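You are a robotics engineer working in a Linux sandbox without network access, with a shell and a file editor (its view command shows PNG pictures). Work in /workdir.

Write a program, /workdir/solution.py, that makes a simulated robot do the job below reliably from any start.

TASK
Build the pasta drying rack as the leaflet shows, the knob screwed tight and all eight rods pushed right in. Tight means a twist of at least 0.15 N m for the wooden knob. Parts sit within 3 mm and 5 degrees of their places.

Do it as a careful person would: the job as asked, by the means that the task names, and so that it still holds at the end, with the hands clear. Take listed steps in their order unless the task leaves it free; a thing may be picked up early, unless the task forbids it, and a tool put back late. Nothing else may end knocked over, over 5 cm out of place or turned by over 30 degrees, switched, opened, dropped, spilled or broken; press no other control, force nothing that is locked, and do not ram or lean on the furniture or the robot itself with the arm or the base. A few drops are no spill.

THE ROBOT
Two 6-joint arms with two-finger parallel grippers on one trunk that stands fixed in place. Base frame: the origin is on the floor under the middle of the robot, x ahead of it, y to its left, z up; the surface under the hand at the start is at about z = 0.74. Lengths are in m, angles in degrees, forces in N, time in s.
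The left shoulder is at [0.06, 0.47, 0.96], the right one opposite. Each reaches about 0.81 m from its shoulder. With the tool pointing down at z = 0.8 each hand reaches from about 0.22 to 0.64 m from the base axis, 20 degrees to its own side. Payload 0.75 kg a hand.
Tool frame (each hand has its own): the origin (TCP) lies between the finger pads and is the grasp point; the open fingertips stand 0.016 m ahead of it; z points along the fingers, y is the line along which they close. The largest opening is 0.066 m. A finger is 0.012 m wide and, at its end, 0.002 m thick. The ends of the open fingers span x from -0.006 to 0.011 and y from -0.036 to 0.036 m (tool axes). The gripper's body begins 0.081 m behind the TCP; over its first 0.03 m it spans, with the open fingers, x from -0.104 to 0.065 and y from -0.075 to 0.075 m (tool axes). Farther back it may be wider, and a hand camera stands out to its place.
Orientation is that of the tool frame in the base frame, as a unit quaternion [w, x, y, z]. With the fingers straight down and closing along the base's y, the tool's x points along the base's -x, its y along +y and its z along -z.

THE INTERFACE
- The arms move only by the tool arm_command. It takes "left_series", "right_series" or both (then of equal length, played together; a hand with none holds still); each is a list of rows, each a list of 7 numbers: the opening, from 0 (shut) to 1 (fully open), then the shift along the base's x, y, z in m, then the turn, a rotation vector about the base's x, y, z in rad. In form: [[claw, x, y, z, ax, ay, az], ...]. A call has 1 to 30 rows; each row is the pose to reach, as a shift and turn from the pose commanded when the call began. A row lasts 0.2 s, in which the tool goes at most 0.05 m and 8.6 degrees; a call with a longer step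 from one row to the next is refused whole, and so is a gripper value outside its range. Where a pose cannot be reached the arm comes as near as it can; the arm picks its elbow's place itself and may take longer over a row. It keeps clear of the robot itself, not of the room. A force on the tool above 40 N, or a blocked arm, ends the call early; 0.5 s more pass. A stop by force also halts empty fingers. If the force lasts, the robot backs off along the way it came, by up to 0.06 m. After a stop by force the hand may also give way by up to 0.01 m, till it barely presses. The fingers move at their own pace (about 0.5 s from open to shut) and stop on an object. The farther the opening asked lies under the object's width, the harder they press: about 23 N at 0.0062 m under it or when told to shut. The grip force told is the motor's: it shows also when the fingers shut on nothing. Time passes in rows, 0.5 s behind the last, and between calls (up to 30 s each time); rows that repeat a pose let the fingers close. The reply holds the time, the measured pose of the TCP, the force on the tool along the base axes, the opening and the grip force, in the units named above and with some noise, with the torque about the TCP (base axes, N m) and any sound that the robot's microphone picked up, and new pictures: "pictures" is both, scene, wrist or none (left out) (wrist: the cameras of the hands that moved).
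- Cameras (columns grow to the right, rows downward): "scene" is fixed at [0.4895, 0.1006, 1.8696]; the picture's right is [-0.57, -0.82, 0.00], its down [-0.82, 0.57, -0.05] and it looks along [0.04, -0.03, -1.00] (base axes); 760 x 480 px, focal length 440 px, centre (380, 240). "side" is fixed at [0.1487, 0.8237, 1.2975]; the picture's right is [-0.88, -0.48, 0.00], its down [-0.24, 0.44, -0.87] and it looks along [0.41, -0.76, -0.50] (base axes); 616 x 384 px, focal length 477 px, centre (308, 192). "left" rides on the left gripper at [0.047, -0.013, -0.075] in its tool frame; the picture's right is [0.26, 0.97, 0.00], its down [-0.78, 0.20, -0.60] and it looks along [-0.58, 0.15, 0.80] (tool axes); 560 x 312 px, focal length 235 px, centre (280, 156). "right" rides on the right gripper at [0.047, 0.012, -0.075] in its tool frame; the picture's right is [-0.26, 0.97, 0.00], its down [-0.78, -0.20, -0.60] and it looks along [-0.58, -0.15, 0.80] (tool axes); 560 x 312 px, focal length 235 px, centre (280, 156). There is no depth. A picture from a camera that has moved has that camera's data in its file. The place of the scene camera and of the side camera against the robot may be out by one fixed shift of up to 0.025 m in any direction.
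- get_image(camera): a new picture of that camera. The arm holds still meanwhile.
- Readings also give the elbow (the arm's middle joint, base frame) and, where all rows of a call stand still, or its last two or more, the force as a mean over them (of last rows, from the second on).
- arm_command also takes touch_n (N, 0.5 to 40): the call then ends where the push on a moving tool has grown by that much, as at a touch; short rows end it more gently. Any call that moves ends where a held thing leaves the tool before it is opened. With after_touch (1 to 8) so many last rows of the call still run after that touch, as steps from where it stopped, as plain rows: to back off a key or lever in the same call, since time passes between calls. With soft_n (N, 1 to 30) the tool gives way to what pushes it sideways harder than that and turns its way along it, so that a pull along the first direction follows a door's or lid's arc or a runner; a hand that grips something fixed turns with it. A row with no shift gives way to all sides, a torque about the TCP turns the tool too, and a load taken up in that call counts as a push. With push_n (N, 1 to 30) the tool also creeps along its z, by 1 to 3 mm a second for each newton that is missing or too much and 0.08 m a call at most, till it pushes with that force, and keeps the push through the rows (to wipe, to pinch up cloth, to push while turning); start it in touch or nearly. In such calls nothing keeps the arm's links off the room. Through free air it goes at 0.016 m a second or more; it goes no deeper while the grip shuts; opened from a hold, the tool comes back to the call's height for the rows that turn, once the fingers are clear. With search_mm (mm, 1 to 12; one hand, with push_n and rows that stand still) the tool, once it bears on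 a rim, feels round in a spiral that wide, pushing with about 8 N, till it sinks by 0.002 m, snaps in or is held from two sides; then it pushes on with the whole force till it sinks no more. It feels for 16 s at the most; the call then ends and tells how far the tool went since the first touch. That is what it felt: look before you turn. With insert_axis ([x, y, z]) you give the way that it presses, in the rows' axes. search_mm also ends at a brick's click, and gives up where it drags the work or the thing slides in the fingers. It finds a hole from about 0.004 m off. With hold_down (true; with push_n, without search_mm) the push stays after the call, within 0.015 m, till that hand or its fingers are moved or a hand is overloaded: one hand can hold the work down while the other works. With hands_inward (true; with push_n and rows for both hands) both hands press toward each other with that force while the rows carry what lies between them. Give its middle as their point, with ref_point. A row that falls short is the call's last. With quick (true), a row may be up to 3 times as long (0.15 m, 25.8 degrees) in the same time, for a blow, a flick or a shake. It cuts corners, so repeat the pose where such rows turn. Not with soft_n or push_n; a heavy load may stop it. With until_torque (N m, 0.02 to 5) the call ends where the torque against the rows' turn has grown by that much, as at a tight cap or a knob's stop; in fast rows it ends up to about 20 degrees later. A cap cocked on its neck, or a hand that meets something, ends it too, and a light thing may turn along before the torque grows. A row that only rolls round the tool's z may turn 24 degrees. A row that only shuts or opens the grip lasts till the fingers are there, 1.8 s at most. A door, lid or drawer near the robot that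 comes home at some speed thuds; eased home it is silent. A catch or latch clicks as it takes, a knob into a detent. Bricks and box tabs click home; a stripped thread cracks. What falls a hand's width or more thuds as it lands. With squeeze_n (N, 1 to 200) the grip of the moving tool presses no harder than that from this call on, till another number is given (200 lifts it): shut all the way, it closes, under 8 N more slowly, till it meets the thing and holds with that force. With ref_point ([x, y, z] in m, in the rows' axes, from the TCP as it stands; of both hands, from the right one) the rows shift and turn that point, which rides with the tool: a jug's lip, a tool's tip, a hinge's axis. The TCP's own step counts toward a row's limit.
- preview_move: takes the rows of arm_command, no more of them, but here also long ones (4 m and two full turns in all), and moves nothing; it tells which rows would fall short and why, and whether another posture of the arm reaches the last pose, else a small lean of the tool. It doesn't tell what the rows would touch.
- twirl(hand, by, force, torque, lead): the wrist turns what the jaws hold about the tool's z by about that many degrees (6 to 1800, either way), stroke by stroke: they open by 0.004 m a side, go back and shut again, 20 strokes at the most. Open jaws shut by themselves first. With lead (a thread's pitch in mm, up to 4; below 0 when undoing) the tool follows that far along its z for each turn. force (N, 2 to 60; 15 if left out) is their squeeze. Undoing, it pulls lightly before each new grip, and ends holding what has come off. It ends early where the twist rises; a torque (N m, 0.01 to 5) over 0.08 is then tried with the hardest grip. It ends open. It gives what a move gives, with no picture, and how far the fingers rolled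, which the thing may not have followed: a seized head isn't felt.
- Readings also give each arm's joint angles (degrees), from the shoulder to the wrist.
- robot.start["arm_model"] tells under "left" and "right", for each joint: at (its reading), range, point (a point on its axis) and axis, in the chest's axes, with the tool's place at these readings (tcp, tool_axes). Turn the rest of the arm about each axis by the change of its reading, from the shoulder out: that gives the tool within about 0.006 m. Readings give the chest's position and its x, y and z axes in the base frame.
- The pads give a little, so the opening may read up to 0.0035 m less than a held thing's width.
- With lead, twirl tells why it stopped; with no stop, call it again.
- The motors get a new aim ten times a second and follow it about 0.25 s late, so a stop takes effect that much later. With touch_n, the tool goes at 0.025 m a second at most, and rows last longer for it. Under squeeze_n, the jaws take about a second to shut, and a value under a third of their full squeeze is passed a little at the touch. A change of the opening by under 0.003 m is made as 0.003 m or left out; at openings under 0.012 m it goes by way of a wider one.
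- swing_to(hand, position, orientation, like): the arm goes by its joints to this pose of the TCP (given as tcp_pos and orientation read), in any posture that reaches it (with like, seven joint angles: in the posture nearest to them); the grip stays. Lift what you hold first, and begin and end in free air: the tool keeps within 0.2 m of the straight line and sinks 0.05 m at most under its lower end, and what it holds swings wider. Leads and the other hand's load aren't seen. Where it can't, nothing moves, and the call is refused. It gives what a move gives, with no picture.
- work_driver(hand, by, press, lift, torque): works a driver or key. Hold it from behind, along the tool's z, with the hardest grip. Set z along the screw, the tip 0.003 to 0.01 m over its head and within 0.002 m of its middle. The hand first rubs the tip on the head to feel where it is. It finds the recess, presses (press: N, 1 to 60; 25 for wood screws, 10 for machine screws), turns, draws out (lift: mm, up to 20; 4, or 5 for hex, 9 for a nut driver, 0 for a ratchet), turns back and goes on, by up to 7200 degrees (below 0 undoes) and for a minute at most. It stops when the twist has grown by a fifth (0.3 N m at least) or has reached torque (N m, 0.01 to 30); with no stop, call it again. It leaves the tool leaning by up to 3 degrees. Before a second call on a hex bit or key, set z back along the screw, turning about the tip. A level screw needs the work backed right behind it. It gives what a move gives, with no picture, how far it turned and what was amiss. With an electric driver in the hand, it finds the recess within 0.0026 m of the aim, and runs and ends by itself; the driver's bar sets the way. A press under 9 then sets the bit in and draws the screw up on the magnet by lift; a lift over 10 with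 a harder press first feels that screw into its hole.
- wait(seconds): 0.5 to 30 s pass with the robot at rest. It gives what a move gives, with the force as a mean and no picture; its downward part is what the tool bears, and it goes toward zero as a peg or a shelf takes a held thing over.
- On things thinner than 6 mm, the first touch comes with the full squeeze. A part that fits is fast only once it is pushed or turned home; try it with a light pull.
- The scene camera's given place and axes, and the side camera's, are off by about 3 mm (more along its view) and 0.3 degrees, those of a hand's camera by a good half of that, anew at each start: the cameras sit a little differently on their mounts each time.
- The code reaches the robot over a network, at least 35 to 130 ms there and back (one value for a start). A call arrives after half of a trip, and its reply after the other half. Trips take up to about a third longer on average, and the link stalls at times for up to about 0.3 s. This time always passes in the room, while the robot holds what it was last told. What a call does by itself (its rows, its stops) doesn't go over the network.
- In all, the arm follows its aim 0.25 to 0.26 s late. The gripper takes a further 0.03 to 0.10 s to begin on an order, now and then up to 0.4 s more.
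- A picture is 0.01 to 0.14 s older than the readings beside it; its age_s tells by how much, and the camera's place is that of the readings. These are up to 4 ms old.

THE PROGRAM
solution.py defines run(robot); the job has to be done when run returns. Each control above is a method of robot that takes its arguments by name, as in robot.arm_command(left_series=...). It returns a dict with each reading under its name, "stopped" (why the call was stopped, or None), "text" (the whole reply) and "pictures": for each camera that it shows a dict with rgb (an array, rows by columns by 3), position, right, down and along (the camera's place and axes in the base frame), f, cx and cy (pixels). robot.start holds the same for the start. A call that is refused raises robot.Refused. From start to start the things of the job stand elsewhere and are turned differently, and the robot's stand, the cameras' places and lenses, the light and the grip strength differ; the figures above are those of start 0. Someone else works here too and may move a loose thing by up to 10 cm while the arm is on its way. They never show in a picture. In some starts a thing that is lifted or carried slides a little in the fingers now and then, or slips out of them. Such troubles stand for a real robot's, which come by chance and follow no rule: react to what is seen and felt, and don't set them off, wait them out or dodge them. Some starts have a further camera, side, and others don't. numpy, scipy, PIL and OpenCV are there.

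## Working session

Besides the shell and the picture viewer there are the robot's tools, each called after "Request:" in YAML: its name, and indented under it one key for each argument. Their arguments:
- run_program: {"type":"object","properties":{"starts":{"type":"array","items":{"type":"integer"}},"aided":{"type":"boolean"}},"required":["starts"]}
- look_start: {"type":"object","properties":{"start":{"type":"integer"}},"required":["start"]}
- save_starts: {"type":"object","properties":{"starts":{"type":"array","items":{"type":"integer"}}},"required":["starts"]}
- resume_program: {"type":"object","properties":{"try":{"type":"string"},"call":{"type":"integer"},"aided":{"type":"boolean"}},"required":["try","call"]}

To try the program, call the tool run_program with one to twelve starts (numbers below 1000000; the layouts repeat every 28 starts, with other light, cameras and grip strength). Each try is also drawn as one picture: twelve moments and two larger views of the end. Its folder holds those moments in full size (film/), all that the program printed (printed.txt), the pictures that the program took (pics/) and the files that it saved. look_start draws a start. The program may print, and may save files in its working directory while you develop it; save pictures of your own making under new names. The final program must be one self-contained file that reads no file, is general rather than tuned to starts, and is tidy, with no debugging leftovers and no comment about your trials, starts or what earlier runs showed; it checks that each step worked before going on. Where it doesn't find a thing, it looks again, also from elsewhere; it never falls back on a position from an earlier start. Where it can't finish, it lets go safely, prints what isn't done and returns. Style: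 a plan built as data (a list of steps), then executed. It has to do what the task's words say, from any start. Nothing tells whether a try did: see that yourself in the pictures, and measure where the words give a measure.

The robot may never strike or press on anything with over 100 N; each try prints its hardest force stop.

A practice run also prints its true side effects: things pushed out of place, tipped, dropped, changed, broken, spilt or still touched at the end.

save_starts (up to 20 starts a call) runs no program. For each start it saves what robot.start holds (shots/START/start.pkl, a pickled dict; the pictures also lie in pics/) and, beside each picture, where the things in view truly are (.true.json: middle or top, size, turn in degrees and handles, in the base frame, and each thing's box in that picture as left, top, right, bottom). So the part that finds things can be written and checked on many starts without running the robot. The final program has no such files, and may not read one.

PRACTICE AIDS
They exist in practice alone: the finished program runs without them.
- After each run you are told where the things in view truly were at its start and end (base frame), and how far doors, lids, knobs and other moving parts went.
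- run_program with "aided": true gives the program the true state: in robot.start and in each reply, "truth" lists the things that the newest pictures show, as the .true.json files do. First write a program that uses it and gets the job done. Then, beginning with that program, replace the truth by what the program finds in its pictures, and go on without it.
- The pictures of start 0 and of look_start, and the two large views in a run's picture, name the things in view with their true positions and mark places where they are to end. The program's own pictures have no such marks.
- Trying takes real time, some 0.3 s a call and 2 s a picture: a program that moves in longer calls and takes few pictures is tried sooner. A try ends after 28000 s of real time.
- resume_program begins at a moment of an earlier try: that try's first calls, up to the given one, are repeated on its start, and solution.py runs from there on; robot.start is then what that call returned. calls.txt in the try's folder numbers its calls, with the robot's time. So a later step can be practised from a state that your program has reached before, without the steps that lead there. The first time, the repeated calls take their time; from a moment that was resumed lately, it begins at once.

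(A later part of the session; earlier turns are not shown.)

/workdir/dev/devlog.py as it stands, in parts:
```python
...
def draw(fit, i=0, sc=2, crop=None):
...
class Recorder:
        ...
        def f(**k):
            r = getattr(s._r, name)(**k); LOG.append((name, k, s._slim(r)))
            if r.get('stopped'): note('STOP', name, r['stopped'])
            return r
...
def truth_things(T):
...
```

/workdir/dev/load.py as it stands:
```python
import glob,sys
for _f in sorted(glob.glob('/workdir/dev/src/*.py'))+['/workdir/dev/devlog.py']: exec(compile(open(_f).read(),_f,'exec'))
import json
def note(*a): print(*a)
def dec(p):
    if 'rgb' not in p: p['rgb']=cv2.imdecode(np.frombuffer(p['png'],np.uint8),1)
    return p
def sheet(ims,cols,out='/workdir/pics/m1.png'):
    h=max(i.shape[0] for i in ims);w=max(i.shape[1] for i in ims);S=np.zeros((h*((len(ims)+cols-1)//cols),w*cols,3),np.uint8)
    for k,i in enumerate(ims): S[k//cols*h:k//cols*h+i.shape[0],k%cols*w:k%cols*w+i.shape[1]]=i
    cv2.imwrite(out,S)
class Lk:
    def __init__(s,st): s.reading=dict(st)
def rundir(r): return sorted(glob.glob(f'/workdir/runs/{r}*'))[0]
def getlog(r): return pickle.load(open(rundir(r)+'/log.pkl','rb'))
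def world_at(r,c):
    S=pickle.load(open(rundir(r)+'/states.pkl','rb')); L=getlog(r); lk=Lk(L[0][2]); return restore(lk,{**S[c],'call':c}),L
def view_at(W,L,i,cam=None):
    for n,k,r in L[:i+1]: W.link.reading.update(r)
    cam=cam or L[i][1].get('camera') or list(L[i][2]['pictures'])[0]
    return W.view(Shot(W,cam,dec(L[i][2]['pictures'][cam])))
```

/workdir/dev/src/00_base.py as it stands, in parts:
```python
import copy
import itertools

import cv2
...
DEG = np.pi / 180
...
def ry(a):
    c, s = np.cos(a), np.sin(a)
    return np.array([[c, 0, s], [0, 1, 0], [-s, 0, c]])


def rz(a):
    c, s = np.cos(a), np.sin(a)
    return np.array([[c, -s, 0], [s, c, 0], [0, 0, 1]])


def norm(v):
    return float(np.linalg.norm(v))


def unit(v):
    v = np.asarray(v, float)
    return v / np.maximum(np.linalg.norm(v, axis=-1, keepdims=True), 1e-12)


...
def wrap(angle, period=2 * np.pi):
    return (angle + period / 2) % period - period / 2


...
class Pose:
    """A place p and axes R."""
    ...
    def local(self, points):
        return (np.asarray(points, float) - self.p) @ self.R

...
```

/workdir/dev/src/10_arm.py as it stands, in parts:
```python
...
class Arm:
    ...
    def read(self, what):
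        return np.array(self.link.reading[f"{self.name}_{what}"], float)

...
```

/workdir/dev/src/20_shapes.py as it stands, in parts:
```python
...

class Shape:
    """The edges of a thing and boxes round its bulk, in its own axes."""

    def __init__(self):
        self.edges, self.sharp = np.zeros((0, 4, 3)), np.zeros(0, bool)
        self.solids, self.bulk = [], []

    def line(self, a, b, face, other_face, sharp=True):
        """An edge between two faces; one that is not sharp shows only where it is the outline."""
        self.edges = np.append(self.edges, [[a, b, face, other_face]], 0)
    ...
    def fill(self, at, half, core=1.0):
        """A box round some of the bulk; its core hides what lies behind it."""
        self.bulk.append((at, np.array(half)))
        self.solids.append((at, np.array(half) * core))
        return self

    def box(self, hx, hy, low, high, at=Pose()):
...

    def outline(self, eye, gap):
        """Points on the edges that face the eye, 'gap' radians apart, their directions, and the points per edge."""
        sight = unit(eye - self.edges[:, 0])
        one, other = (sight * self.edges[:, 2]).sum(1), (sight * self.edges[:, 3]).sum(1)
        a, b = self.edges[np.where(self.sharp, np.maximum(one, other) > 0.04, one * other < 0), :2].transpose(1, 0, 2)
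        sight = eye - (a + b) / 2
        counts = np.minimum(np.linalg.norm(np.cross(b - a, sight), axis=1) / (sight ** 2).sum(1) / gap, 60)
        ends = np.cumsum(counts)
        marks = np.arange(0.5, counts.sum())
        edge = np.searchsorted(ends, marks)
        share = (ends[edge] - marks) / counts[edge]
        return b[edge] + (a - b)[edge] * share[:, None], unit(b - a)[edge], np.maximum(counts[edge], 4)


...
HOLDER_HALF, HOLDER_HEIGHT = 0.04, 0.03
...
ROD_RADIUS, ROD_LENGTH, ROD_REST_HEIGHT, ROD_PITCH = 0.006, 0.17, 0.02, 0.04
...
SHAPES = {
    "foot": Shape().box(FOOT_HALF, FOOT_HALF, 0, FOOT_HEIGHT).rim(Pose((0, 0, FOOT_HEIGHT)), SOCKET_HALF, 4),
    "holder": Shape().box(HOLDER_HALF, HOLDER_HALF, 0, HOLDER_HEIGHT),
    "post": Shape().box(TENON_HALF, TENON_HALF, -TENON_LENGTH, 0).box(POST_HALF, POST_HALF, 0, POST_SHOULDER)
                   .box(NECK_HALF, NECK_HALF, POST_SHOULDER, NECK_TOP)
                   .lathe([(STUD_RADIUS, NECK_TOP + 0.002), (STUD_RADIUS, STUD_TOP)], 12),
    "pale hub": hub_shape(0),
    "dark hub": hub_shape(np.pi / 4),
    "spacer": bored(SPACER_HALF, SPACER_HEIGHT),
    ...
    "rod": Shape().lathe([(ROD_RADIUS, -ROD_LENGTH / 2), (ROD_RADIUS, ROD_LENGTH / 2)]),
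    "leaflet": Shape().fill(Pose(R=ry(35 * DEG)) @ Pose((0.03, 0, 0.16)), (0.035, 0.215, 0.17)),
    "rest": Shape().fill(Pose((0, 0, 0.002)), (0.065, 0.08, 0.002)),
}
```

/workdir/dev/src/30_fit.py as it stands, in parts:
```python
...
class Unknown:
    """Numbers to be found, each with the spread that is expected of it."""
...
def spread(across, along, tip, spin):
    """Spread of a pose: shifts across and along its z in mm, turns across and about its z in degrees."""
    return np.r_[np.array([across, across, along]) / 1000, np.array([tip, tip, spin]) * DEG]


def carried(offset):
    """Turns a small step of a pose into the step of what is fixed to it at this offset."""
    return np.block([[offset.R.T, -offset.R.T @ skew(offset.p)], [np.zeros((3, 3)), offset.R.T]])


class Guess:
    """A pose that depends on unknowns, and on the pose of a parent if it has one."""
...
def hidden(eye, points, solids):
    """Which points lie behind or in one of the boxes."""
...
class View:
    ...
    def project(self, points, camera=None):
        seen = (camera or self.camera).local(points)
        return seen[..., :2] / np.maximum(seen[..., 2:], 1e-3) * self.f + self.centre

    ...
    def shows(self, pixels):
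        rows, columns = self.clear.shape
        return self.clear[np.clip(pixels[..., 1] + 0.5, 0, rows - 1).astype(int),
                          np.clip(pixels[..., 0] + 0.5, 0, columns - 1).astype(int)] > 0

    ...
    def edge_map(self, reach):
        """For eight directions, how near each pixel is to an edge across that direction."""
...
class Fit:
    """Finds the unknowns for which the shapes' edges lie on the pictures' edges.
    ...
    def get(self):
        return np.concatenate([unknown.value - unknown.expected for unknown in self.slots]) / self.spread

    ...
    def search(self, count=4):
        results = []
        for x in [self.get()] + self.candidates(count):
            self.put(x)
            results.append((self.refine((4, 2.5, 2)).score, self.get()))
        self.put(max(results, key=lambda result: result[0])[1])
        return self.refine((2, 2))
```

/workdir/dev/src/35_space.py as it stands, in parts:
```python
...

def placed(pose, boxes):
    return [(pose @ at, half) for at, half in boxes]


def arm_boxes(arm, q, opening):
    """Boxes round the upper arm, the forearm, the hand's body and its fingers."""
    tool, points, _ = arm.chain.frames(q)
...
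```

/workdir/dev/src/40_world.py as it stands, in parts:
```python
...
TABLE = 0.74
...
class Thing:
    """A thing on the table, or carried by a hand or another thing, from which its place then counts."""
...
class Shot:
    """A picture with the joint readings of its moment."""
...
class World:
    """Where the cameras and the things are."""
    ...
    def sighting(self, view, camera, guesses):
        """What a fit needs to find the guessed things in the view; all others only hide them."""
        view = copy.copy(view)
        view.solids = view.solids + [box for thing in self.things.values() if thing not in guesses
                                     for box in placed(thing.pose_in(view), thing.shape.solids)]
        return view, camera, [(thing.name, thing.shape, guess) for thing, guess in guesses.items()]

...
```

View /workdir/pics/m1.png

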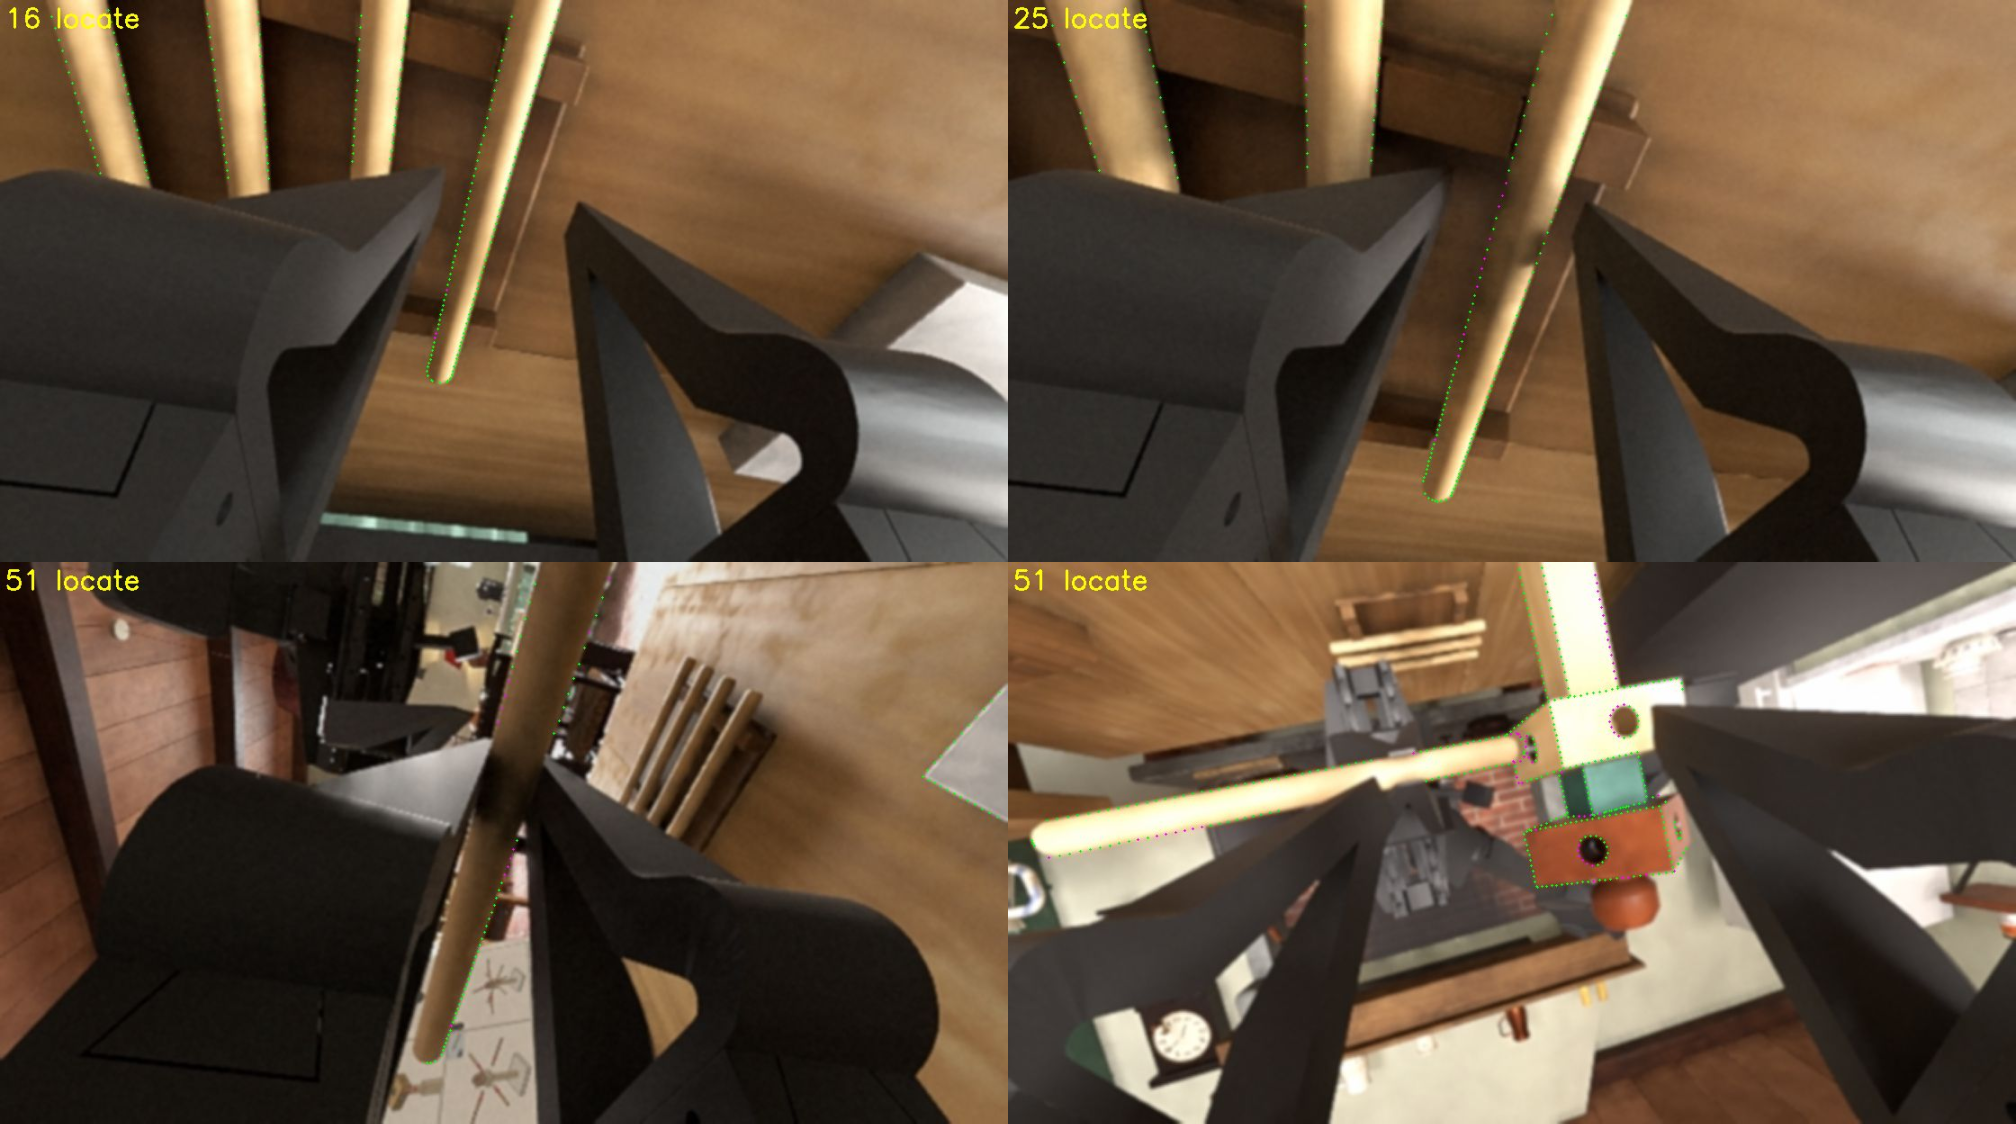

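```bash
cd /workdir/dev; python3 - <<'E'
import re
p='src/20_shapes.py'; s=open(p).read()
s=s.replace('''    def outline(self, eye, gap):''','''    def add(self, shape, at):
        self.edges = np.append(self.edges, np.concatenate([at(shape.edges[:, :2]), shape.edges[:, 2:] @ at.R.T], 1), 0)
        self.sharp = np.append(self.sharp, shape.sharp)
        self.solids += placed(at, shape.solids)
        self.bulk += placed(at, shape.bulk)
        return self

    def outline(self, eye, gap):''')
s=s.replace('''class Shape:
''','''def placed(pose, boxes):
    return [(pose @ at, half) for at, half in boxes]


class Shape:
''')
s=s.replace('''    "leaflet": Shape().fill(Pose(R=ry(35 * DEG)) @ Pose((0.03, 0, 0.16)), (0.035, 0.215, 0.17)),
    "rest": Shape().fill(Pose((0, 0, 0.002)), (0.065, 0.08, 0.002)),
}
''','''    "leaflet": Shape().box(0.002, 0.21, 0, 0.32, Pose(R=ry(35 * DEG))),
    "rest": Shape().fill(Pose((0, 0, 0.002)), (0.065, 0.08, 0.002))
                   .fill(Pose((0.06, 0, 0.009)), (0.006, 0.08, 0.009), 0.5)
                   .fill(Pose((-0.06, 0, 0.009)), (0.006, 0.08, 0.009), 0.5),
}
IN_HOLDER = Pose((0, 0, HOLDER_HEIGHT))
ON_REST = [Pose((0, (i - 1.5) * ROD_PITCH, ROD_REST_HEIGHT), ry(np.pi / 2)) for i in range(4)]
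SHAPES["post in holder"] = Shape().add(SHAPES["holder"], Pose()).add(SHAPES["post"], IN_HOLDER)
SHAPES["rods on rest"] = functools.reduce(lambda shape, at: shape.add(SHAPES["rod"], at), ON_REST, Shape())
''')
open(p,'w').write(s)
p='src/35_space.py'; s=open(p).read()
s=s.replace('''def placed(pose, boxes):
    return [(pose @ at, half) for at, half in boxes]


''','')
open(p,'w').write(s)
p='src/00_base.py'; s=open(p).read(); s=s.replace('import copy\n','import copy\nimport functools\n'); open(p,'w').write(s)
E
cat > src/45_search.py <<'E'


# ---------------------------------------------------------------- searching the table

WORK_AREA = np.array([(0.22, -0.72), (0.95, 0.72)])
PALE = (0.33, -0.07, -0.05), (0.17, 0.045, 0.06)
REDDISH = (-0.45, 0.29, -0.05), (0.35, 0.1, 0.13)
TINTS = {"leaflet": ((0.4, -0.19, -0.28), (0.35, 0.06, 0.08)), "foot": ((0.55, -0.25, -0.39), (0.25, 0.06, 0.08)),
         "spacer": ((-0.1, -0.56, -0.29), (0.5, 0.2, 0.15)), "pale hub": PALE, "dark hub": REDDISH, "knob": REDDISH,
         "rods on rest": ((0.3, -0.07, -0.05), (0.25, 0.06, 0.07))}
PLAIN_TABLE = (0, 0, 0), (0.13, 0.04, 0.05)


def tints(view):
    """Each pixel's brightness, red over green and green over blue, as logarithms against the table's."""
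    tint = np.log(view.image + 4) @ np.array([[1 / 3, 1, 0], [1 / 3, -1, 1], [1 / 3, 0, -1]], np.float32)
    points = np.array([(x, y, TABLE) for x in np.arange(0.28, 0.75, 0.01) for y in np.arange(-0.5, 0.5, 0.01)])
    pixels = view.project(points)
    x, y = pixels[view.shows(pixels) & ~hidden(view.camera.p, points, view.solids)].round().astype(int).T
    return tint - np.median(tint[y, x], 0) if len(x) > 50 else np.zeros_like(tint)


def inside(points, boxes, margin):
    return np.any([np.all(np.abs(at.local(points)) < half + margin, 1) for at, half in boxes], 0)


class Search:
    """Looks for a kind of thing all over the table: first by its colour, then by its edges."""

    def __init__(self, views, kind):
        self.views, self.kind, self.shape = views, kind, SHAPES[kind]
        self.random = np.random.default_rng(0)
        self.likeness = []
        for view in views:
            middle, tolerance = TINTS.get(kind, PLAIN_TABLE)
            likeness = np.exp(-0.5 * (((tints(view) - middle) / tolerance) ** 2).sum(2))
            clear = view.clear.copy()
            for at, half in view.solids:
                corners = at(half * list(itertools.product((1, -1), repeat=3)))
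                if view.camera.local(corners)[:, 2].min() > 0.02:
                    cv2.fillConvexPoly(clear, cv2.convexHull(view.project(corners).round().astype(np.int32)), 0)
            self.likeness.append(np.where(clear > 0, likeness if kind in TINTS else 1 - likeness, np.nan))

    def probes(self, resting):
        """Points in the resting thing, and points close round it."""
        solids = placed(resting, self.shape.solids)
        areas = np.array([np.sort(half)[1:].prod() for _, half in solids])
        chosen = self.random.choice(len(solids), 800, p=areas / areas.sum())
        points = np.array([solids[i][0](solids[i][1] * self.random.uniform(-1, 1, 3)) for i in chosen])
        around = points + unit(self.random.normal(size=(800, 3)) * (1, 1, 0)) * 0.02
        return points[:120], around[~inside(around, solids, 0.008)][:80]

    def contrast(self, probes, places):
        """For each place (x, y, z, yaw), how much better the colour suits in the thing than round it."""
        cos, sin, means = np.cos(places[:, 3:]), np.sin(places[:, 3:]), []
        for x, y, z in (points.T for points in probes):
            points = places[:, None, :3] + np.stack([cos * x - sin * y, sin * x + cos * y, z + 0 * cos], 2)
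            values = []
            for view, likeness in zip(self.views, self.likeness):
                column, row = np.clip(view.project(points) + 0.5, 0, np.array(likeness.shape[::-1]) - 1).astype(int).T
                values.append(likeness[row, column])
            seen = np.isfinite(values).sum((0, 1))
            means.append(np.nansum(values, (0, 1)) / np.maximum(seen, 0.6 * len(x) if not means else 1))
        return means[0] - means[1]

    def proposals(self, resting, area, heights, count):
        probes, size = self.probes(resting), max(half.max() for _, half in self.shape.bulk)
        places = self.random.uniform((*area[0], 0, -np.pi), (*area[1], 0, np.pi), (30000, 4))
        for step in (0.012, 0.008, 0.004, 0.002, 0):
            places[:, 2] = heights(places[:, :2])
            scores = np.concatenate([self.contrast(probes, part) for part in np.array_split(places, 10)])
            order, best = np.argsort(-scores)[:2000], []
            while len(order) and len(best) < 20:
                best.append(order[0])
                order = order[np.linalg.norm(places[order, :2] - places[order[0], :2], axis=1) > 0.012]
            kept = places[best]
            places = np.vstack([kept, np.repeat(kept, 150, 0) + self.random.normal(size=(150 * len(kept), 4)) * step * np.array([1, 1, 0, 2 / size])])
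        return [(score, Pose(place[:3], rz(place[3])) @ resting) for score, place in zip(scores[best], kept[:count])
                if score > 0.5 * scores.max()]

    def best(self, restings=(Pose(),), area=WORK_AREA, heights=lambda places: TABLE):
        """How well the likeliest pose suits the views, from 0 to 2, and that pose."""
        found = [(0.0, None)]
        size = max(half.max() for _, half in self.shape.bulk)
        for contrast, pose in (each for resting in restings for each in self.proposals(resting, area, heights, 6)):
            for spin in (0, 30, 60) if self.kind in ("pale hub", "dark hub", "spacer", "post in holder") else (0,):
                start = Pose(pose.p, rz(spin * DEG) @ pose.R)
                guess = Guess(start, terms=[(Unknown(spread(4 + 30 * size, 3, 0.3, min(12, 0.6 / size))), carried(Pose(R=start.R)))])
                fit = Fit([(view, Guess(view.camera), [(self.kind, self.shape, guess)]) for view in self.views]).search(2)
                found.append((contrast + fit.match.get(self.kind, 0), guess.pose(), contrast))
        self.found = sorted(found, key=lambda each: -each[0])
        return self.found[0][:2]
E
cat > t6.py <<'E'
from load import *
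import time
def note(*a): pass
def keep_fit(*a): pass
def stage(W,shot):
    v=W.view(shot); return W.sighting(v,None,{})[0]
ims=[]
for s in range(int(sys.argv[1]),int(sys.argv[2])):
    t0=time.time()
    st=pickle.load(open(f'/workdir/shots/{s}/start.pkl','rb')); W=World(Lk(st)); T=truth_things(json.load(open(f'/workdir/shots/{s}/pics/000_scene.true.json'))['things'])
    shot=Shot(W,'scene',st['pictures']['scene']); out=[]; im=st['pictures']['scene']['rgb'][...,::-1].copy()
    for i,kind in enumerate(['leaflet','foot','rods on rest','rods on rest','spacer','dark hub','knob','pale hub','post in holder']):
        v=stage(W,shot); S=Search([v],kind); q,P=S.best()
        if P is None: out.append(f'{kind[:6]} NONE'); continue
        W.things[f'{kind} {i}']=Thing(f'{kind} {i}',P)
        ref=[X for n,X in T.items() if n.startswith({'rods on rest':'rest','post in holder':'holder'}.get(kind,kind))]
        second=[f[0] for f in S.found if f[1] is None or norm(f[1].p-P.p)>.03][0]
        if ref:
            X=min(ref,key=lambda X:norm(X.p-P.p)); e=norm((X.p-P.p)[:2]); ya=wrap(X.yaw-P.yaw,np.pi/2)/DEG*(kind!='knob')
            hid=hidden(v.camera.p,X(np.array([(0,0,.02),(.03,0,.02),(-.03,0,.02)])),W.view(shot).solids).any()
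            out.append(f"{kind[:4]} {q:.1f}/{second:.1f}"+(f" E{e*1e3:.0f}" if e>.03 else '')+(f" Y{ya:.0f}" if abs(ya)>6 else '')+('h' if hid else ''))
        else: out.append(f'{kind[:4]} {q:.1f}/{second:.1f}'+(f' ({P.p[0]:.2f},{P.p[1]:.2f},{P.yaw/DEG:.0f})' if kind=='leaflet' else '?'))
        for x in v.project(P(SHAPES[kind].outline(P.local(v.camera.p),3/v.f)[0])): cv2.circle(im,tuple(np.round(x).astype(int)),0,(255,0,255),-1)
    print(s,' | '.join(out),round(time.time()-t0),flush=True); cv2.imwrite(f'/tmp/det{s}.png',im)
E
(python3 t6.py 0 6 > /tmp/a.txt 2>&1 &  python3 t6.py 6 12 > /tmp/b.txt 2>&1; wait); cat /tmp/a.txt /tmp/b.txt
```

```text
0 leaf 0.5/0.5 (0.87,-0.05,-180) | foot 1.9/0.0 | rods 1.2/0.9 | rods 0.9/0.0 | spac 1.5/0.0 | dark 1.4/0.0 | knob 1.3/0.0 | pale 1.6/1.0 | post 0.8/0.7 E592 17
1 leaf 1.1/1.0 (0.79,-0.74,135) | foot 1.8/0.0 | rods 1.1/0.6 | rods 0.6/0.6 E201 Y-18h | spac 1.6/0.0 | dark 1.6/0.0 | knob 1.5/1.0 | pale 1.6/0.9 | post 0.7/0.7 E221 Y9 18
2 leaf 0.6/0.4 (0.92,-0.41,90) | foot 1.6/0.0h | rods 1.5/1.3 | rods 1.3/1.2 | spac 1.5/0.0 | dark 1.4/0.0 | knob 0.7/0.6 E432 | pale 1.4/0.0 | post 0.8/0.8 E651 Y23 16
3 leaf 0.6/0.5 (0.84,-0.06,-179) | foot 1.7/0.0 | rods 0.7/0.5 E208 | rods 0.7/0.7 E203 Y15 | spac 1.5/0.0 | dark 1.1/0.0 | knob 1.2/1.0 | pale 1.4/1.0 | post 0.7/0.7 E241 Y-9 15
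4 leaf 0.7/0.6 (0.80,-0.05,179) | foot 1.8/0.0h | rods 1.7/1.6 | rods 1.6/1.3 | spac 1.6/0.0 | dark 1.3/0.0 | knob 1.0/0.0 E736h | pale 1.6/0.9 | post 0.9/0.7 E217 20
5 leaf 0.7/0.5 (0.89,-0.45,68) | foot 1.8/0.0 | rods 1.5/1.3 | rods 1.3/1.0 | spac 1.6/0.0 | dark 1.5/0.0 | knob 1.6/0.0 | pale 1.6/0.0 | post 0.9/0.8 E493 18
6 leaf 0.6/0.4 (0.79,-0.12,176) | foot 1.7/0.0 | rods 1.2/1.1 | rods 0.6/0.6 E163 Y-8 | spac 1.5/0.0 | dark 1.6/0.0 | knob 1.4/1.1h | pale 1.2/0.8h | post 1.2/0.9 18
7 leaf 0.7/0.7 (0.45,-0.61,135) | foot 1.8/0.0h | rods 1.2/0.6 | rods 0.6/0.6 E328 Y32 | spac 1.5/0.0 | dark 0.6/0.6 E329 Y-29 | knob 1.2/0.9 | pale 1.3/0.8 | post 0.7/0.6 E187 Y-32 17
8 leaf 0.8/0.7 (0.51,-0.52,135) | foot 1.4/0.8h | rods 1.6/0.0 | rods 1.5/1.3 | spac 1.5/0.0 | dark 1.2/0.0 | knob 1.4/0.0 | pale 1.4/0.5 | post 1.1/0.7 16
9 leaf 0.6/0.4 (0.80,0.07,-179) | foot 1.8/0.0h | rods 1.4/1.1 | rods 1.3/1.0 | spac 1.5/0.0 | dark 1.3/0.0 | knob 1.3/0.9 | pale 1.5/0.9 | post 1.1/0.8 16
10 leaf 0.5/0.4 (0.81,-0.12,88) | foot 1.8/0.0h | rods 0.6/0.6 E201 Y-8h | rods 0.6/0.6 E436 Y-11h | spac 1.4/0.0 | dark 1.2/0.0 | knob 1.2/0.0 | pale 1.4/1.0 | post 0.6/0.5 E415 Y21 20
11 leaf 0.7/0.5 (0.82,0.01,3) | foot 1.8/0.0 | rods 1.1/1.0h | rods 0.6/0.6 E387h | spac 1.5/0.0 | dark 1.3/0.0 | knob 1.5/0.0 | pale 1.5/0.8 | post 0.8/0.8 E514 Y24 17
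```

```bash
cd /workdir/dev; cat > src/45_search.py <<'E'


# ---------------------------------------------------------------- searching the table

WORK_AREA = np.array([(0.22, -0.72), (0.95, 0.72)])
PALE = (0.25, -0.07, -0.05), (0.17, 0.06, 0.08)
REDDISH = (-0.45, 0.29, -0.05), (0.35, 0.1, 0.13)
TINTS = {"leaflet": ((0.3, -0.19, -0.28), (0.35, 0.06, 0.08)), "foot": ((0.5, -0.25, -0.39), (0.25, 0.06, 0.08)),
         "spacer": ((-0.1, -0.56, -0.29), (0.5, 0.2, 0.15)), "dark hub": REDDISH, "knob": REDDISH,
         "pale hub": PALE, "rods on rest": PALE, "rod": PALE, "post": PALE}
PLAIN_TABLE = (0, 0, 0), (0.13, 0.04, 0.05)


def tints(view):
    """Each pixel's brightness, red over green and green over blue, as logarithms against the table's."""
    tint = np.log(view.image + 4) @ np.array([[1 / 3, 1, 0], [1 / 3, -1, 1], [1 / 3, 0, -1]], np.float32)
    points = np.array([(x, y, TABLE) for x in np.arange(0.28, 0.75, 0.01) for y in np.arange(-0.5, 0.5, 0.01)])
    pixels = view.project(points)
    x, y = pixels[view.shows(pixels) & ~hidden(view.camera.p, points, view.solids)].round().astype(int).T
    return tint - np.median(tint[y, x], 0) if len(x) > 50 else np.zeros_like(tint)


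def likeness(view, kind):
    """How well each pixel's colour suits the kind of thing; not a number where something known is in the way."""
    middle, tolerance = TINTS.get(kind, PLAIN_TABLE)
    apart = (tints(view) - middle) / tolerance
    if middle[0] > 0:
        apart[..., 0] = np.minimum(apart[..., 0], 0)
    suits, clear = np.exp(-0.5 * (apart ** 2).sum(2)), view.clear.copy()
    for at, half in view.solids:
        corners = at(half * list(itertools.product((1, -1), repeat=3)))
        if view.camera.local(corners)[:, 2].min() > 0.02:
            cv2.fillConvexPoly(clear, cv2.convexHull(view.project(corners).round().astype(np.int32)), 0)
    return np.where(clear > 0, suits if kind in TINTS else 1 - suits, np.nan)


def set_out(points, places):
    """The points at each of the places (x, y, z, yaw)."""
    cos, sin, (x, y, z) = np.cos(places[:, 3:]), np.sin(places[:, 3:]), points.T
    return places[:, None, :3] + np.stack([cos * x - sin * y, sin * x + cos * y, z + 0 * cos], 2)


def look_up(image, pixels):
    return tuple(np.clip(pixels + 0.5, 0, np.array(image.shape[:-3:-1]) - 1).astype(int).transpose(2, 0, 1)[::-1])


class Search:
    """Looks all over the table for a kind of thing in one way of lying, by its colour and its edges."""

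    def __init__(self, views, kind, resting=Pose()):
        self.views, self.kind, self.resting = views, kind, resting
        self.likeness = [likeness(view, kind) for view in views]
        self.random = random = np.random.default_rng(0)
        shape = Shape().add(SHAPES[kind], resting)
        self.size = max(half.max() for _, half in shape.bulk)
        areas = np.array([np.sort(half)[1:].prod() for _, half in shape.solids])
        boxes = [shape.solids[i] for i in random.choice(len(areas), 1500, p=areas / areas.sum())]
        points = np.array([at(half * random.uniform(-1, 1, 3)) for at, half in boxes])
        around = points + unit(random.normal(size=points.shape) * (1, 1, 0)) * 0.018
        beside = np.linalg.norm(around[:, None, :2] - points[:, :2], axis=2).min(1) > 0.009
        self.within, self.around = points[:100], around[beside][:70]
        lengths = np.linalg.norm(shape.edges[:, 1] - shape.edges[:, 0], axis=1)
        chosen = random.choice(len(lengths), 200 if shape.sharp.mean() > 0.7 else 600, p=lengths / lengths.sum())
        a, b, *self.faces = shape.edges[chosen].transpose(1, 0, 2)
        self.points, self.ways, self.sharp = a + (b - a) * random.random((len(a), 1)), unit(b - a), shape.sharp[chosen]

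    def contrast(self, places):
        """How much better the colour suits in the thing than round it."""
        means = []
        for points, least in ((self.within, 50), (self.around, 1)):
            values = [image[look_up(image, view.project(set_out(points, places)))]
                      for view, image in zip(self.views, self.likeness)]
            means.append(np.nansum(values, (0, 2)) / np.maximum(np.isfinite(values).sum((0, 2)), least))
        return means[0] - means[1]

    def edginess(self, places, reach):
        """The share of the thing's edges that have an edge of the picture near them."""
        total, count = 0, 1
        points, further = set_out(self.points, places), set_out(self.points + 0.001 * self.ways, places)
        for view, image in zip(self.views, self.likeness):
            offset, cos, sin = (view.camera.p - places[:, :3]).T, np.cos(places[:, 3]), np.sin(places[:, 3])
            eyes = np.c_[cos * offset[0] + sin * offset[1], cos * offset[1] - sin * offset[0], offset[2]]
            one, other = (eyes @ face.T - (self.points * face).sum(1) for face in self.faces)
            shown = np.where(self.sharp, np.maximum(one, other) > 0, one * other < 0)
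            pixels = view.project(points)
            along, where = view.project(further) - pixels, look_up(image, pixels)
            layers = np.round(np.arctan2(-along[..., 0], along[..., 1]) / (np.pi / 8)).astype(int) % 8
            total += (np.where(np.isfinite(image[where]), view.edge_map(reach)[(layers, *where)], 0.3) * shown).sum(1)
            count += shown.sum(1)
        return total / count

    def proposals(self, area, heights):
        """The likeliest places, by a narrowing random search."""
        yaw = 50 * DEG if self.kind == "leaflet" else np.pi
        places = self.random.uniform((*area[0], 0, -yaw), (*area[1], 0, yaw), (60000, 4))
        places[:, 2] = heights(places[:, :2])
        places = places[np.argsort(-np.concatenate([self.contrast(part) for part in np.split(places, 20)]))[:4000]]
        for reach, step in ((4, 0.01), (4, 0.006), (2, 0.004), (2, 0.002), (1, 0)):
            places[:, 2] = heights(places[:, :2])
            scores = self.contrast(places) + self.edginess(places, reach)
            order, best = np.argsort(-scores), []
            while len(order) and len(best) < 16:
                best.append(order[0])
                order = order[np.linalg.norm(places[order, :2] - places[order[0], :2], axis=1) > 0.012]
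            kept = np.repeat(places[best], 120, 0)
            jitter = self.random.normal(size=kept.shape) * self.random.choice([0, 0.5, 1, 4], (len(kept), 1), p=[0.05, 0.35, 0.3, 0.3])
            places = kept + jitter * step * np.array([1, 1, 0, 0.7 / self.size])
        return places[::120][:4]

    def best(self, area=WORK_AREA, heights=lambda places: TABLE):
        """How well the likeliest pose suits the views, from 0 to 2, and that pose."""
        found, places = [], self.proposals(area, heights)
        for place, contrast in zip(places, self.contrast(places)):
            start = Pose(place[:3], rz(place[3])) @ self.resting
            guess = Guess(start, terms=[(Unknown(spread(4, 3, 0.3, min(12, 0.3 / self.size))), carried(Pose(R=start.R)))])
            fit = Fit([(view, Guess(view.camera), [(self.kind, SHAPES[self.kind], guess)]) for view in self.views]).search(2)
            found.append((contrast + fit.match.get(self.kind, 0), guess.pose(), contrast))
        self.found = sorted(found, key=lambda each: -each[0])
        return self.found[0][:2]
E
sed -i 's/if f\[1\] is None or norm(f\[1\].p-P.p)>.03\]\[0\]/if norm(f[1].p-P.p)>.03]+[0]; second=second[0]/' t6.py
(python3 t6.py 0 6 > /tmp/a.txt 2>&1 &  python3 t6.py 6 12 > /tmp/b.txt 2>&1; wait); cat /tmp/a.txt /tmp/b.txt
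```

```text
0 leaf 1.1/0.0 (0.72,-0.05,-1) | foot 1.9/0.0 | rods 1.2/1.0 | rods 1.0/0.0 | spac 1.6/0.4 | dark 1.4/0.0 | knob 1.2/0.0 | pale 1.6/0.0 | post 0.7/0.7 E555 Y44 24
1 leaf 1.1/1.0 (0.68,-0.04,-8) | foot 1.8/0.0 | rods 1.2/1.0 | rods 1.1/0.8h | spac 1.5/0.6 | dark 1.5/0.0 | knob 1.3/0.5 | pale 1.5/0.8 | post 0.9/0.8 E569 Y34 24
2 leaf 1.2/0.0 (0.62,0.00,-10) | foot 1.6/0.0h | rods 1.6/1.4 | rods 1.4/1.2 | spac 1.5/0.7 | dark 1.3/0.0 | knob 0.8/0.3 | pale 1.5/0.0 | post 1.6/1.3 E1164 24
3 leaf 1.1/0.0 (0.70,-0.05,-0) | foot 1.8/0.0 | rods 0.7/0.7 | rods 0.8/0.6 | spac 1.5/0.6 | dark 1.0/0.4 | knob 1.2/0.4 | pale 1.6/0.9 | post 1.0/0.7 E574 22
4 leaf 1.3/0.0 (0.75,-0.04,-1) | foot 1.8/0.0h | rods 1.7/1.6 | rods 1.6/0.0 | spac 1.6/0.5 | dark 1.3/0.8 | knob 0.6/0.5 E315h | pale 1.4/0.7 | post 1.3/0.8 24
5 leaf 1.1/0.0 (0.70,-0.18,0) | foot 1.9/0.0 | rods 1.5/1.3 | rods 1.2/1.1 | spac 1.6/0.0 | dark 1.5/0.0 | knob 1.6/0.0 | pale 1.6/0.0 | post 0.9/0.8 E234 Y-19 24
6 leaf 1.3/1.1 (0.72,-0.11,-4) | foot 1.7/0.0 | rods 1.3/0.0 | rods 0.8/0.6 E41h | spac 1.5/0.7 | dark 1.6/0.0 | knob 1.3/0.0h | pale 1.5/0.0h | post 1.1/0.0 E887 Y20 24
7 leaf 1.2/0.0 (0.74,0.15,-3) | foot 1.8/0.0h | rods 1.2/0.0 | rods 0.7/0.6 E418 Y36 | spac 1.5/0.0 | dark 0.8/0.5 | knob 1.0/0.8 | pale 1.2/0.6 | post 1.0/0.9 E814 Y30 26
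8 leaf 1.1/0.0 (0.74,0.12,1) | foot 1.6/0.0h | rods 1.7/1.5 | rods 1.5/0.0 | spac 1.4/1.0 | dark 1.1/0.5 | knob 1.3/0.0 | pale 1.4/0.0 | post 1.1/1.0 E545 Y15 25
9 leaf 1.1/0.0 (0.72,0.07,1) | foot 1.8/0.0h | rods 1.4/1.4 | rods 1.4/1.0 | spac 1.5/0.9 | dark 1.3/1.0 | knob 1.2/0.5 | pale 1.5/0.0 | post 1.1/1.1 E896 Y-10 26
10 leaf 1.3/0.0 (0.70,-0.14,-5) | foot 1.8/0.0h | rods 1.3/1.0h | rods 1.0/0.0h | spac 1.5/0.5 | dark 1.1/0.3 | knob 1.1/0.3 | pale 1.3/0.8 | post 0.9/0.9 E693 Y-29 26
11 leaf 1.1/0.9 (0.73,-0.02,2) | foot 1.8/0.0 | rods 1.1/0.9h | rods 1.2/0.9h | spac 1.5/0.4 | dark 1.2/0.0 | knob 1.5/0.0 | pale 1.5/0.7 | post 1.2/0.9 E582 Y15 22
```

```bash
cd /workdir/dev; cat > t7.py <<'E'
from load import *
def note(*a): pass
def keep_fit(*a): pass
ims=[]
for s in map(int,sys.argv[1:]):
    st=pickle.load(open(f'/workdir/shots/{s}/start.pkl','rb')); W=World(Lk(st)); T=truth_things(json.load(open(f'/workdir/shots/{s}/pics/000_scene.true.json'))['things'])
    v=W.view(Shot(W,'scene',st['pictures']['scene']))
    for kind,P in (('post in holder',T['holder']),('rods on rest',T['rest 1'])):
        g=Guess(P,spread(10,3,.3,1)); f=Fit([(v,Guess(v.camera),[(kind,SHAPES[kind],g)])]).search(); S=Search([v],kind); pl=np.r_[g.pose().p[:2],.74,g.pose().yaw][None]
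        print(s,kind,f.match,S.contrast(pl),S.edginess(pl,4),S.edginess(pl,2),S.edginess(pl,1),v.grain)
        ims.append(draw(f,0,4,(400,400)))
sheet(ims,4)
E
python3 t7.py 0 1 3 5 7 10
```

```text
0 post in holder {np.str_('post in holder'): 0.6600697933245621} [0.01] [0.61] [0.53] [0.41] 4.627286744117737
0 rods on rest {np.str_('rods on rest'): 0.5781434209077038} [-0.12] [0.72] [0.48] [0.4] 4.627286744117737
1 post in holder {np.str_('post in holder'): 0.6188748338085704} [0.09] [0.56] [0.49] [0.43] 4.333772110939026
1 rods on rest {np.str_('rods on rest'): 0.7261469075962171} [0.42] [0.88] [0.85] [0.77] 4.333772110939026
3 post in holder {np.str_('post in holder'): 0.6108976786779383} [0.11] [0.64] [0.58] [0.48] 5.830276393890381
3 rods on rest {np.str_('rods on rest'): 0.5410803210033993} [-0.06] [0.64] [0.49] [0.38] 5.830276393890381
5 post in holder {np.str_('post in holder'): 0.6649393339725048} [0.13] [0.45] [0.39] [0.31] 5.10555443763733
5 rods on rest {np.str_('rods on rest'): 0.7141683754064618} [0.61] [0.89] [0.89] [0.87] 5.10555443763733
7 post in holder {np.str_('post in holder'): 0.6722143524835602} [-0.29] [0.64] [0.6] [0.57] 4.108041024208069
7 rods on rest {np.str_('rods on rest'): 0.8603021522821184} [0.31] [0.86] [0.82] [0.74] 4.108041024208069
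10 post in holder {np.str_('post in holder'): 0.6036347145788143} [-0.01] [0.63] [0.57] [0.49] 4.644089436531067
10 rods on rest {np.str_('rods on rest'): 0.9148746099379177} [0.2] [0.6] [0.6] [0.6] 4.644089436531067
```

View /workdir/pics/m1.png

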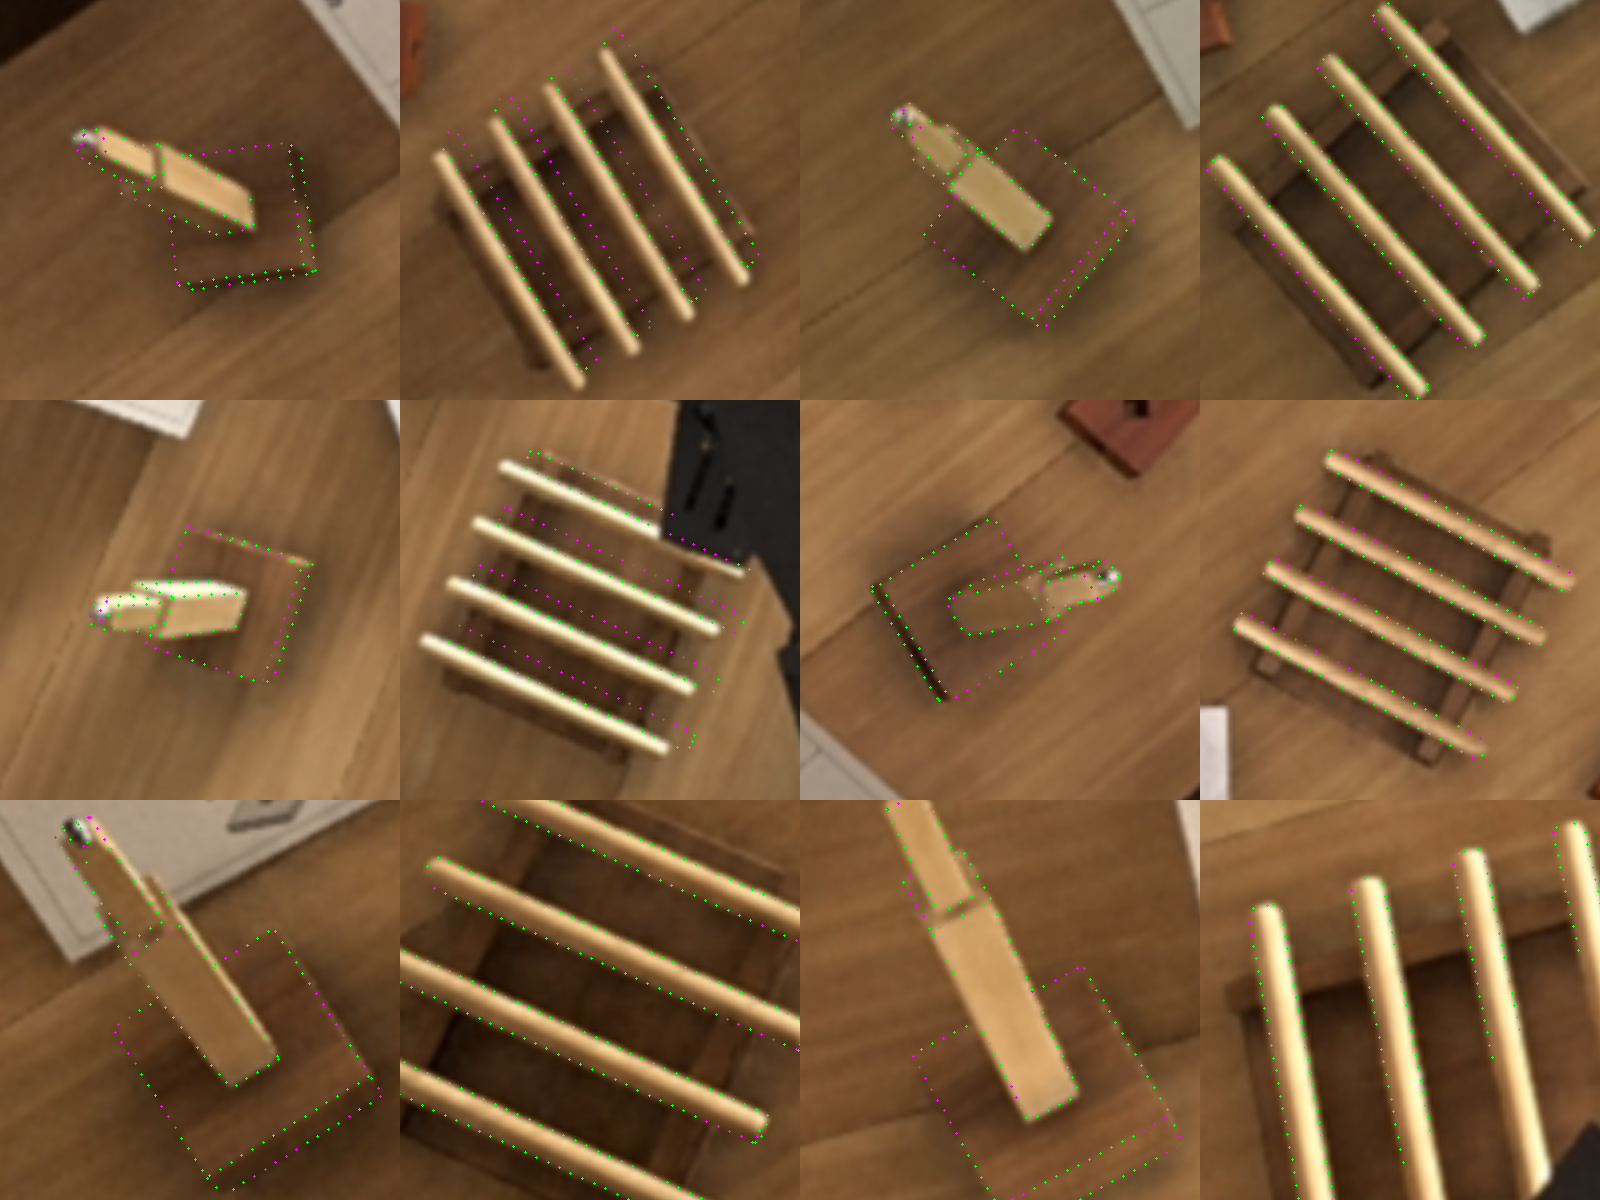

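```bash
cd /workdir/dev; python3 - <<'E'
p='src/45_search.py'; s=open(p).read()
s=s.replace('''"post": PALE}
PLAIN_TABLE = (0, 0, 0), (0.13, 0.04, 0.05)
''','''"post": PALE,
         "post in holder": ((-0.26, 0.06, -0.01), (0.14, 0.035, 0.07))}
''').replace("TINTS.get(kind, PLAIN_TABLE)","TINTS[kind]").replace("suits if kind in TINTS else 1 - suits","suits")
i=s.index("    def proposals(")
s=s[:i]+'''    def best(self, area=WORK_AREA, heights=lambda places: TABLE):
        """How well the likeliest pose suits the views, from 0 to 2, and that pose; by a narrowing random search."""
        yaw = 50 * DEG if self.kind == "leaflet" else np.pi
        places = self.random.uniform((*area[0], 0, -yaw), (*area[1], 0, yaw), (60000, 4))
        places[:, 2] = heights(places[:, :2])
        places = places[np.argsort(-np.concatenate([self.contrast(part) for part in np.split(places, 20)]))[:5000]]
        for reach, step in ((4, 0.01), (4, 0.006), (2, 0.004), (2, 0.002), (1, 0.001), (1, 0)):
            places[:, 2] = heights(places[:, :2])
            scores = self.contrast(places) + self.edginess(places, reach)
            order, best = np.argsort(-scores), []
            while len(order) and len(best) < 16:
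                best.append(order[0])
                order = order[np.linalg.norm(places[order, :2] - places[order[0], :2], axis=1) > 0.012]
            self.found = [(scores[b], Pose(places[b][:3])) for b in best]
            kept = np.repeat(places[best], 120, 0)
            jitter = self.random.normal(size=kept.shape) * np.tile(np.geomspace(0.05, 5, 120), len(best))[:, None]
            places = kept + jitter * step * np.array([1, 1, 0, 0.7 / self.size])
        return scores.max(), Pose(places[0, :3], rz(places[0, 3])) @ self.resting
'''
open(p,'w').write(s)
E
sed -i "s/for i,kind in enumerate(\[.*\]):/for i,kind in enumerate(['leaflet','foot','rods on rest','rods on rest','spacer','dark hub','knob','pale hub','post in holder']):/; s/if e>.03/if e>.028/" t6.py
(python3 t6.py 0 8 > /tmp/a.txt 2>&1 &  python3 t6.py 8 16 > /tmp/b.txt 2>&1; wait); cat /tmp/a.txt /tmp/b.txt
```

```text
0 leaf 1.0/0.9 (0.72,-0.04,-2) | foot 1.8/0.9 | rods 1.4/1.2 | rods 1.2/1.1 | spac 1.2/0.6 | dark 1.0/0.5 | knob 0.9/0.5 | pale 1.6/0.8 | post 0.6/0.5 E105 Y-12 22
1 leaf 1.1/0.8 (0.67,-0.05,-9) | foot 1.9/1.0 | rods 1.3/1.1 | rods 0.8/0.8h | spac 1.2/0.6 | dark 1.2/0.5 | knob 1.1/0.4 | pale 1.4/0.8 | post 0.6/0.6 E91 Y21 22
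2 leaf 1.2/0.9 (0.62,0.00,-11) | foot 1.6/1.1h | rods 1.5/1.4 | rods 1.4/1.2 | spac 1.2/0.6 | dark 1.0/0.5 | knob 0.6/0.4 | pale 1.4/0.6 | post 0.6/0.5 E101 Y26 23
3 leaf 1.1/0.8 (0.70,-0.05,-1) | foot 1.8/0.9 | rods 1.1/0.9 E30 | rods 0.9/0.8 | spac 1.2/0.6 | dark 0.7/0.6 | knob 1.1/0.5 | pale 1.5/0.8 | post 0.9/0.6 E260 Y9 24
4 leaf 1.1/0.8 (0.73,-0.04,-1) | foot 1.5/1.0h | rods 1.6/1.6 | rods 1.5/1.4 | spac 1.3/0.6 | dark 1.1/0.7 | knob 0.4/0.4 E693h | pale 1.3/0.7 | post 0.7/0.5 24
5 leaf 1.1/0.9 (0.71,-0.18,1) | foot 1.9/1.0 | rods 1.4/1.4 | rods 1.4/1.2 | spac 1.3/0.5 | dark 1.2/0.5 | knob 1.3/0.5 | pale 1.5/0.6 | post 0.6/0.5 E30 Y-8 23
6 leaf 1.1/0.9 (0.72,-0.12,-4) | foot 1.7/1.1 | rods 1.2/1.0 | rods 0.7/0.6h | spac 1.2/0.7 | dark 1.2/0.6 | knob 1.0/0.5h | pale 1.3/0.8h | post 0.5/0.5 E170 Y-19 24
7 leaf 0.9/0.8 (0.73,0.14,-2) | foot 1.7/1.0h | rods 1.2/1.1 | rods 0.7/0.6 | spac 1.2/0.6 | dark 0.6/0.6 | knob 0.9/0.5 | pale 1.1/0.6 | post 0.6/0.6 23
8 leaf 1.0/0.8 (0.72,0.12,1) | foot 1.5/1.1h | rods 1.6/1.5 | rods 1.5/1.2 | spac 1.0/0.5 Y9 | dark 1.0/0.5 | knob 1.1/0.4 | pale 1.2/0.6 | post 0.5/0.5 Y-10 22
9 leaf 1.0/0.8 (0.71,0.07,0) | foot 1.6/1.1h | rods 1.5/1.3 | rods 1.3/1.1 | spac 1.2/0.6 | dark 1.1/0.8 | knob 1.1/0.5 | pale 1.4/0.7 | post 0.5/0.5 E241 Y-42 23
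10 leaf 1.0/0.8 (0.70,-0.14,-5) | foot 1.3/1.0h | rods 0.8/0.8h | rods 0.8/0.8h | spac 1.2/0.6 Y-7 | dark 0.9/0.6 | knob 1.0/0.4 | pale 1.4/0.8 | post 0.6/0.5 E238 Y7 23
11 leaf 1.0/0.8 (0.73,-0.02,3) | foot 1.8/0.9 | rods 1.1/1.0h | rods 0.9/0.8h | spac 1.2/0.6 | dark 1.0/0.5 | knob 1.3/0.5 | pale 1.4/0.8 | post 0.6/0.5 E659 25
12 leaf 0.9/0.8 (0.81,-0.06,-2) | foot 1.4/1.0h | rods 1.6/1.3 | rods 1.4/1.2 | spac 1.3/0.6 | dark 1.0/0.4 | knob 1.3/0.4 | pale 1.2/0.7 | post 0.6/0.5 E466 Y-38 24
13 leaf 1.0/0.8 (0.69,0.10,-11) | foot 1.5/0.8 | rods 1.3/1.1 | rods 1.1/1.0 | spac 1.2/0.6 | dark 1.2/0.5 | knob 0.8/0.5 | pale 1.0/0.9 | post 0.5/0.4 E342 Y-27 23
14 leaf 0.9/0.7 (0.67,-0.12,3) | foot 1.5/1.0 | rods 1.1/1.0h | rods 1.0/0.9 | spac 1.0/0.6 | dark 0.7/0.6 E556 Y-20 | knob 1.0/0.5 | pale 0.9/0.8 E378 Y17 | post 0.5/0.5 E48 Y-11 25
15 leaf 0.9/0.7 (0.73,-0.02,0) | foot 1.8/0.9 | rods 1.1/0.8 | rods 0.8/0.7h | spac 1.2/0.6 Y9 | dark 1.1/0.5 | knob 0.5/0.4 E732h | pale 0.9/0.7 E792 Y-29h | post 0.6/0.6 E543 23
```

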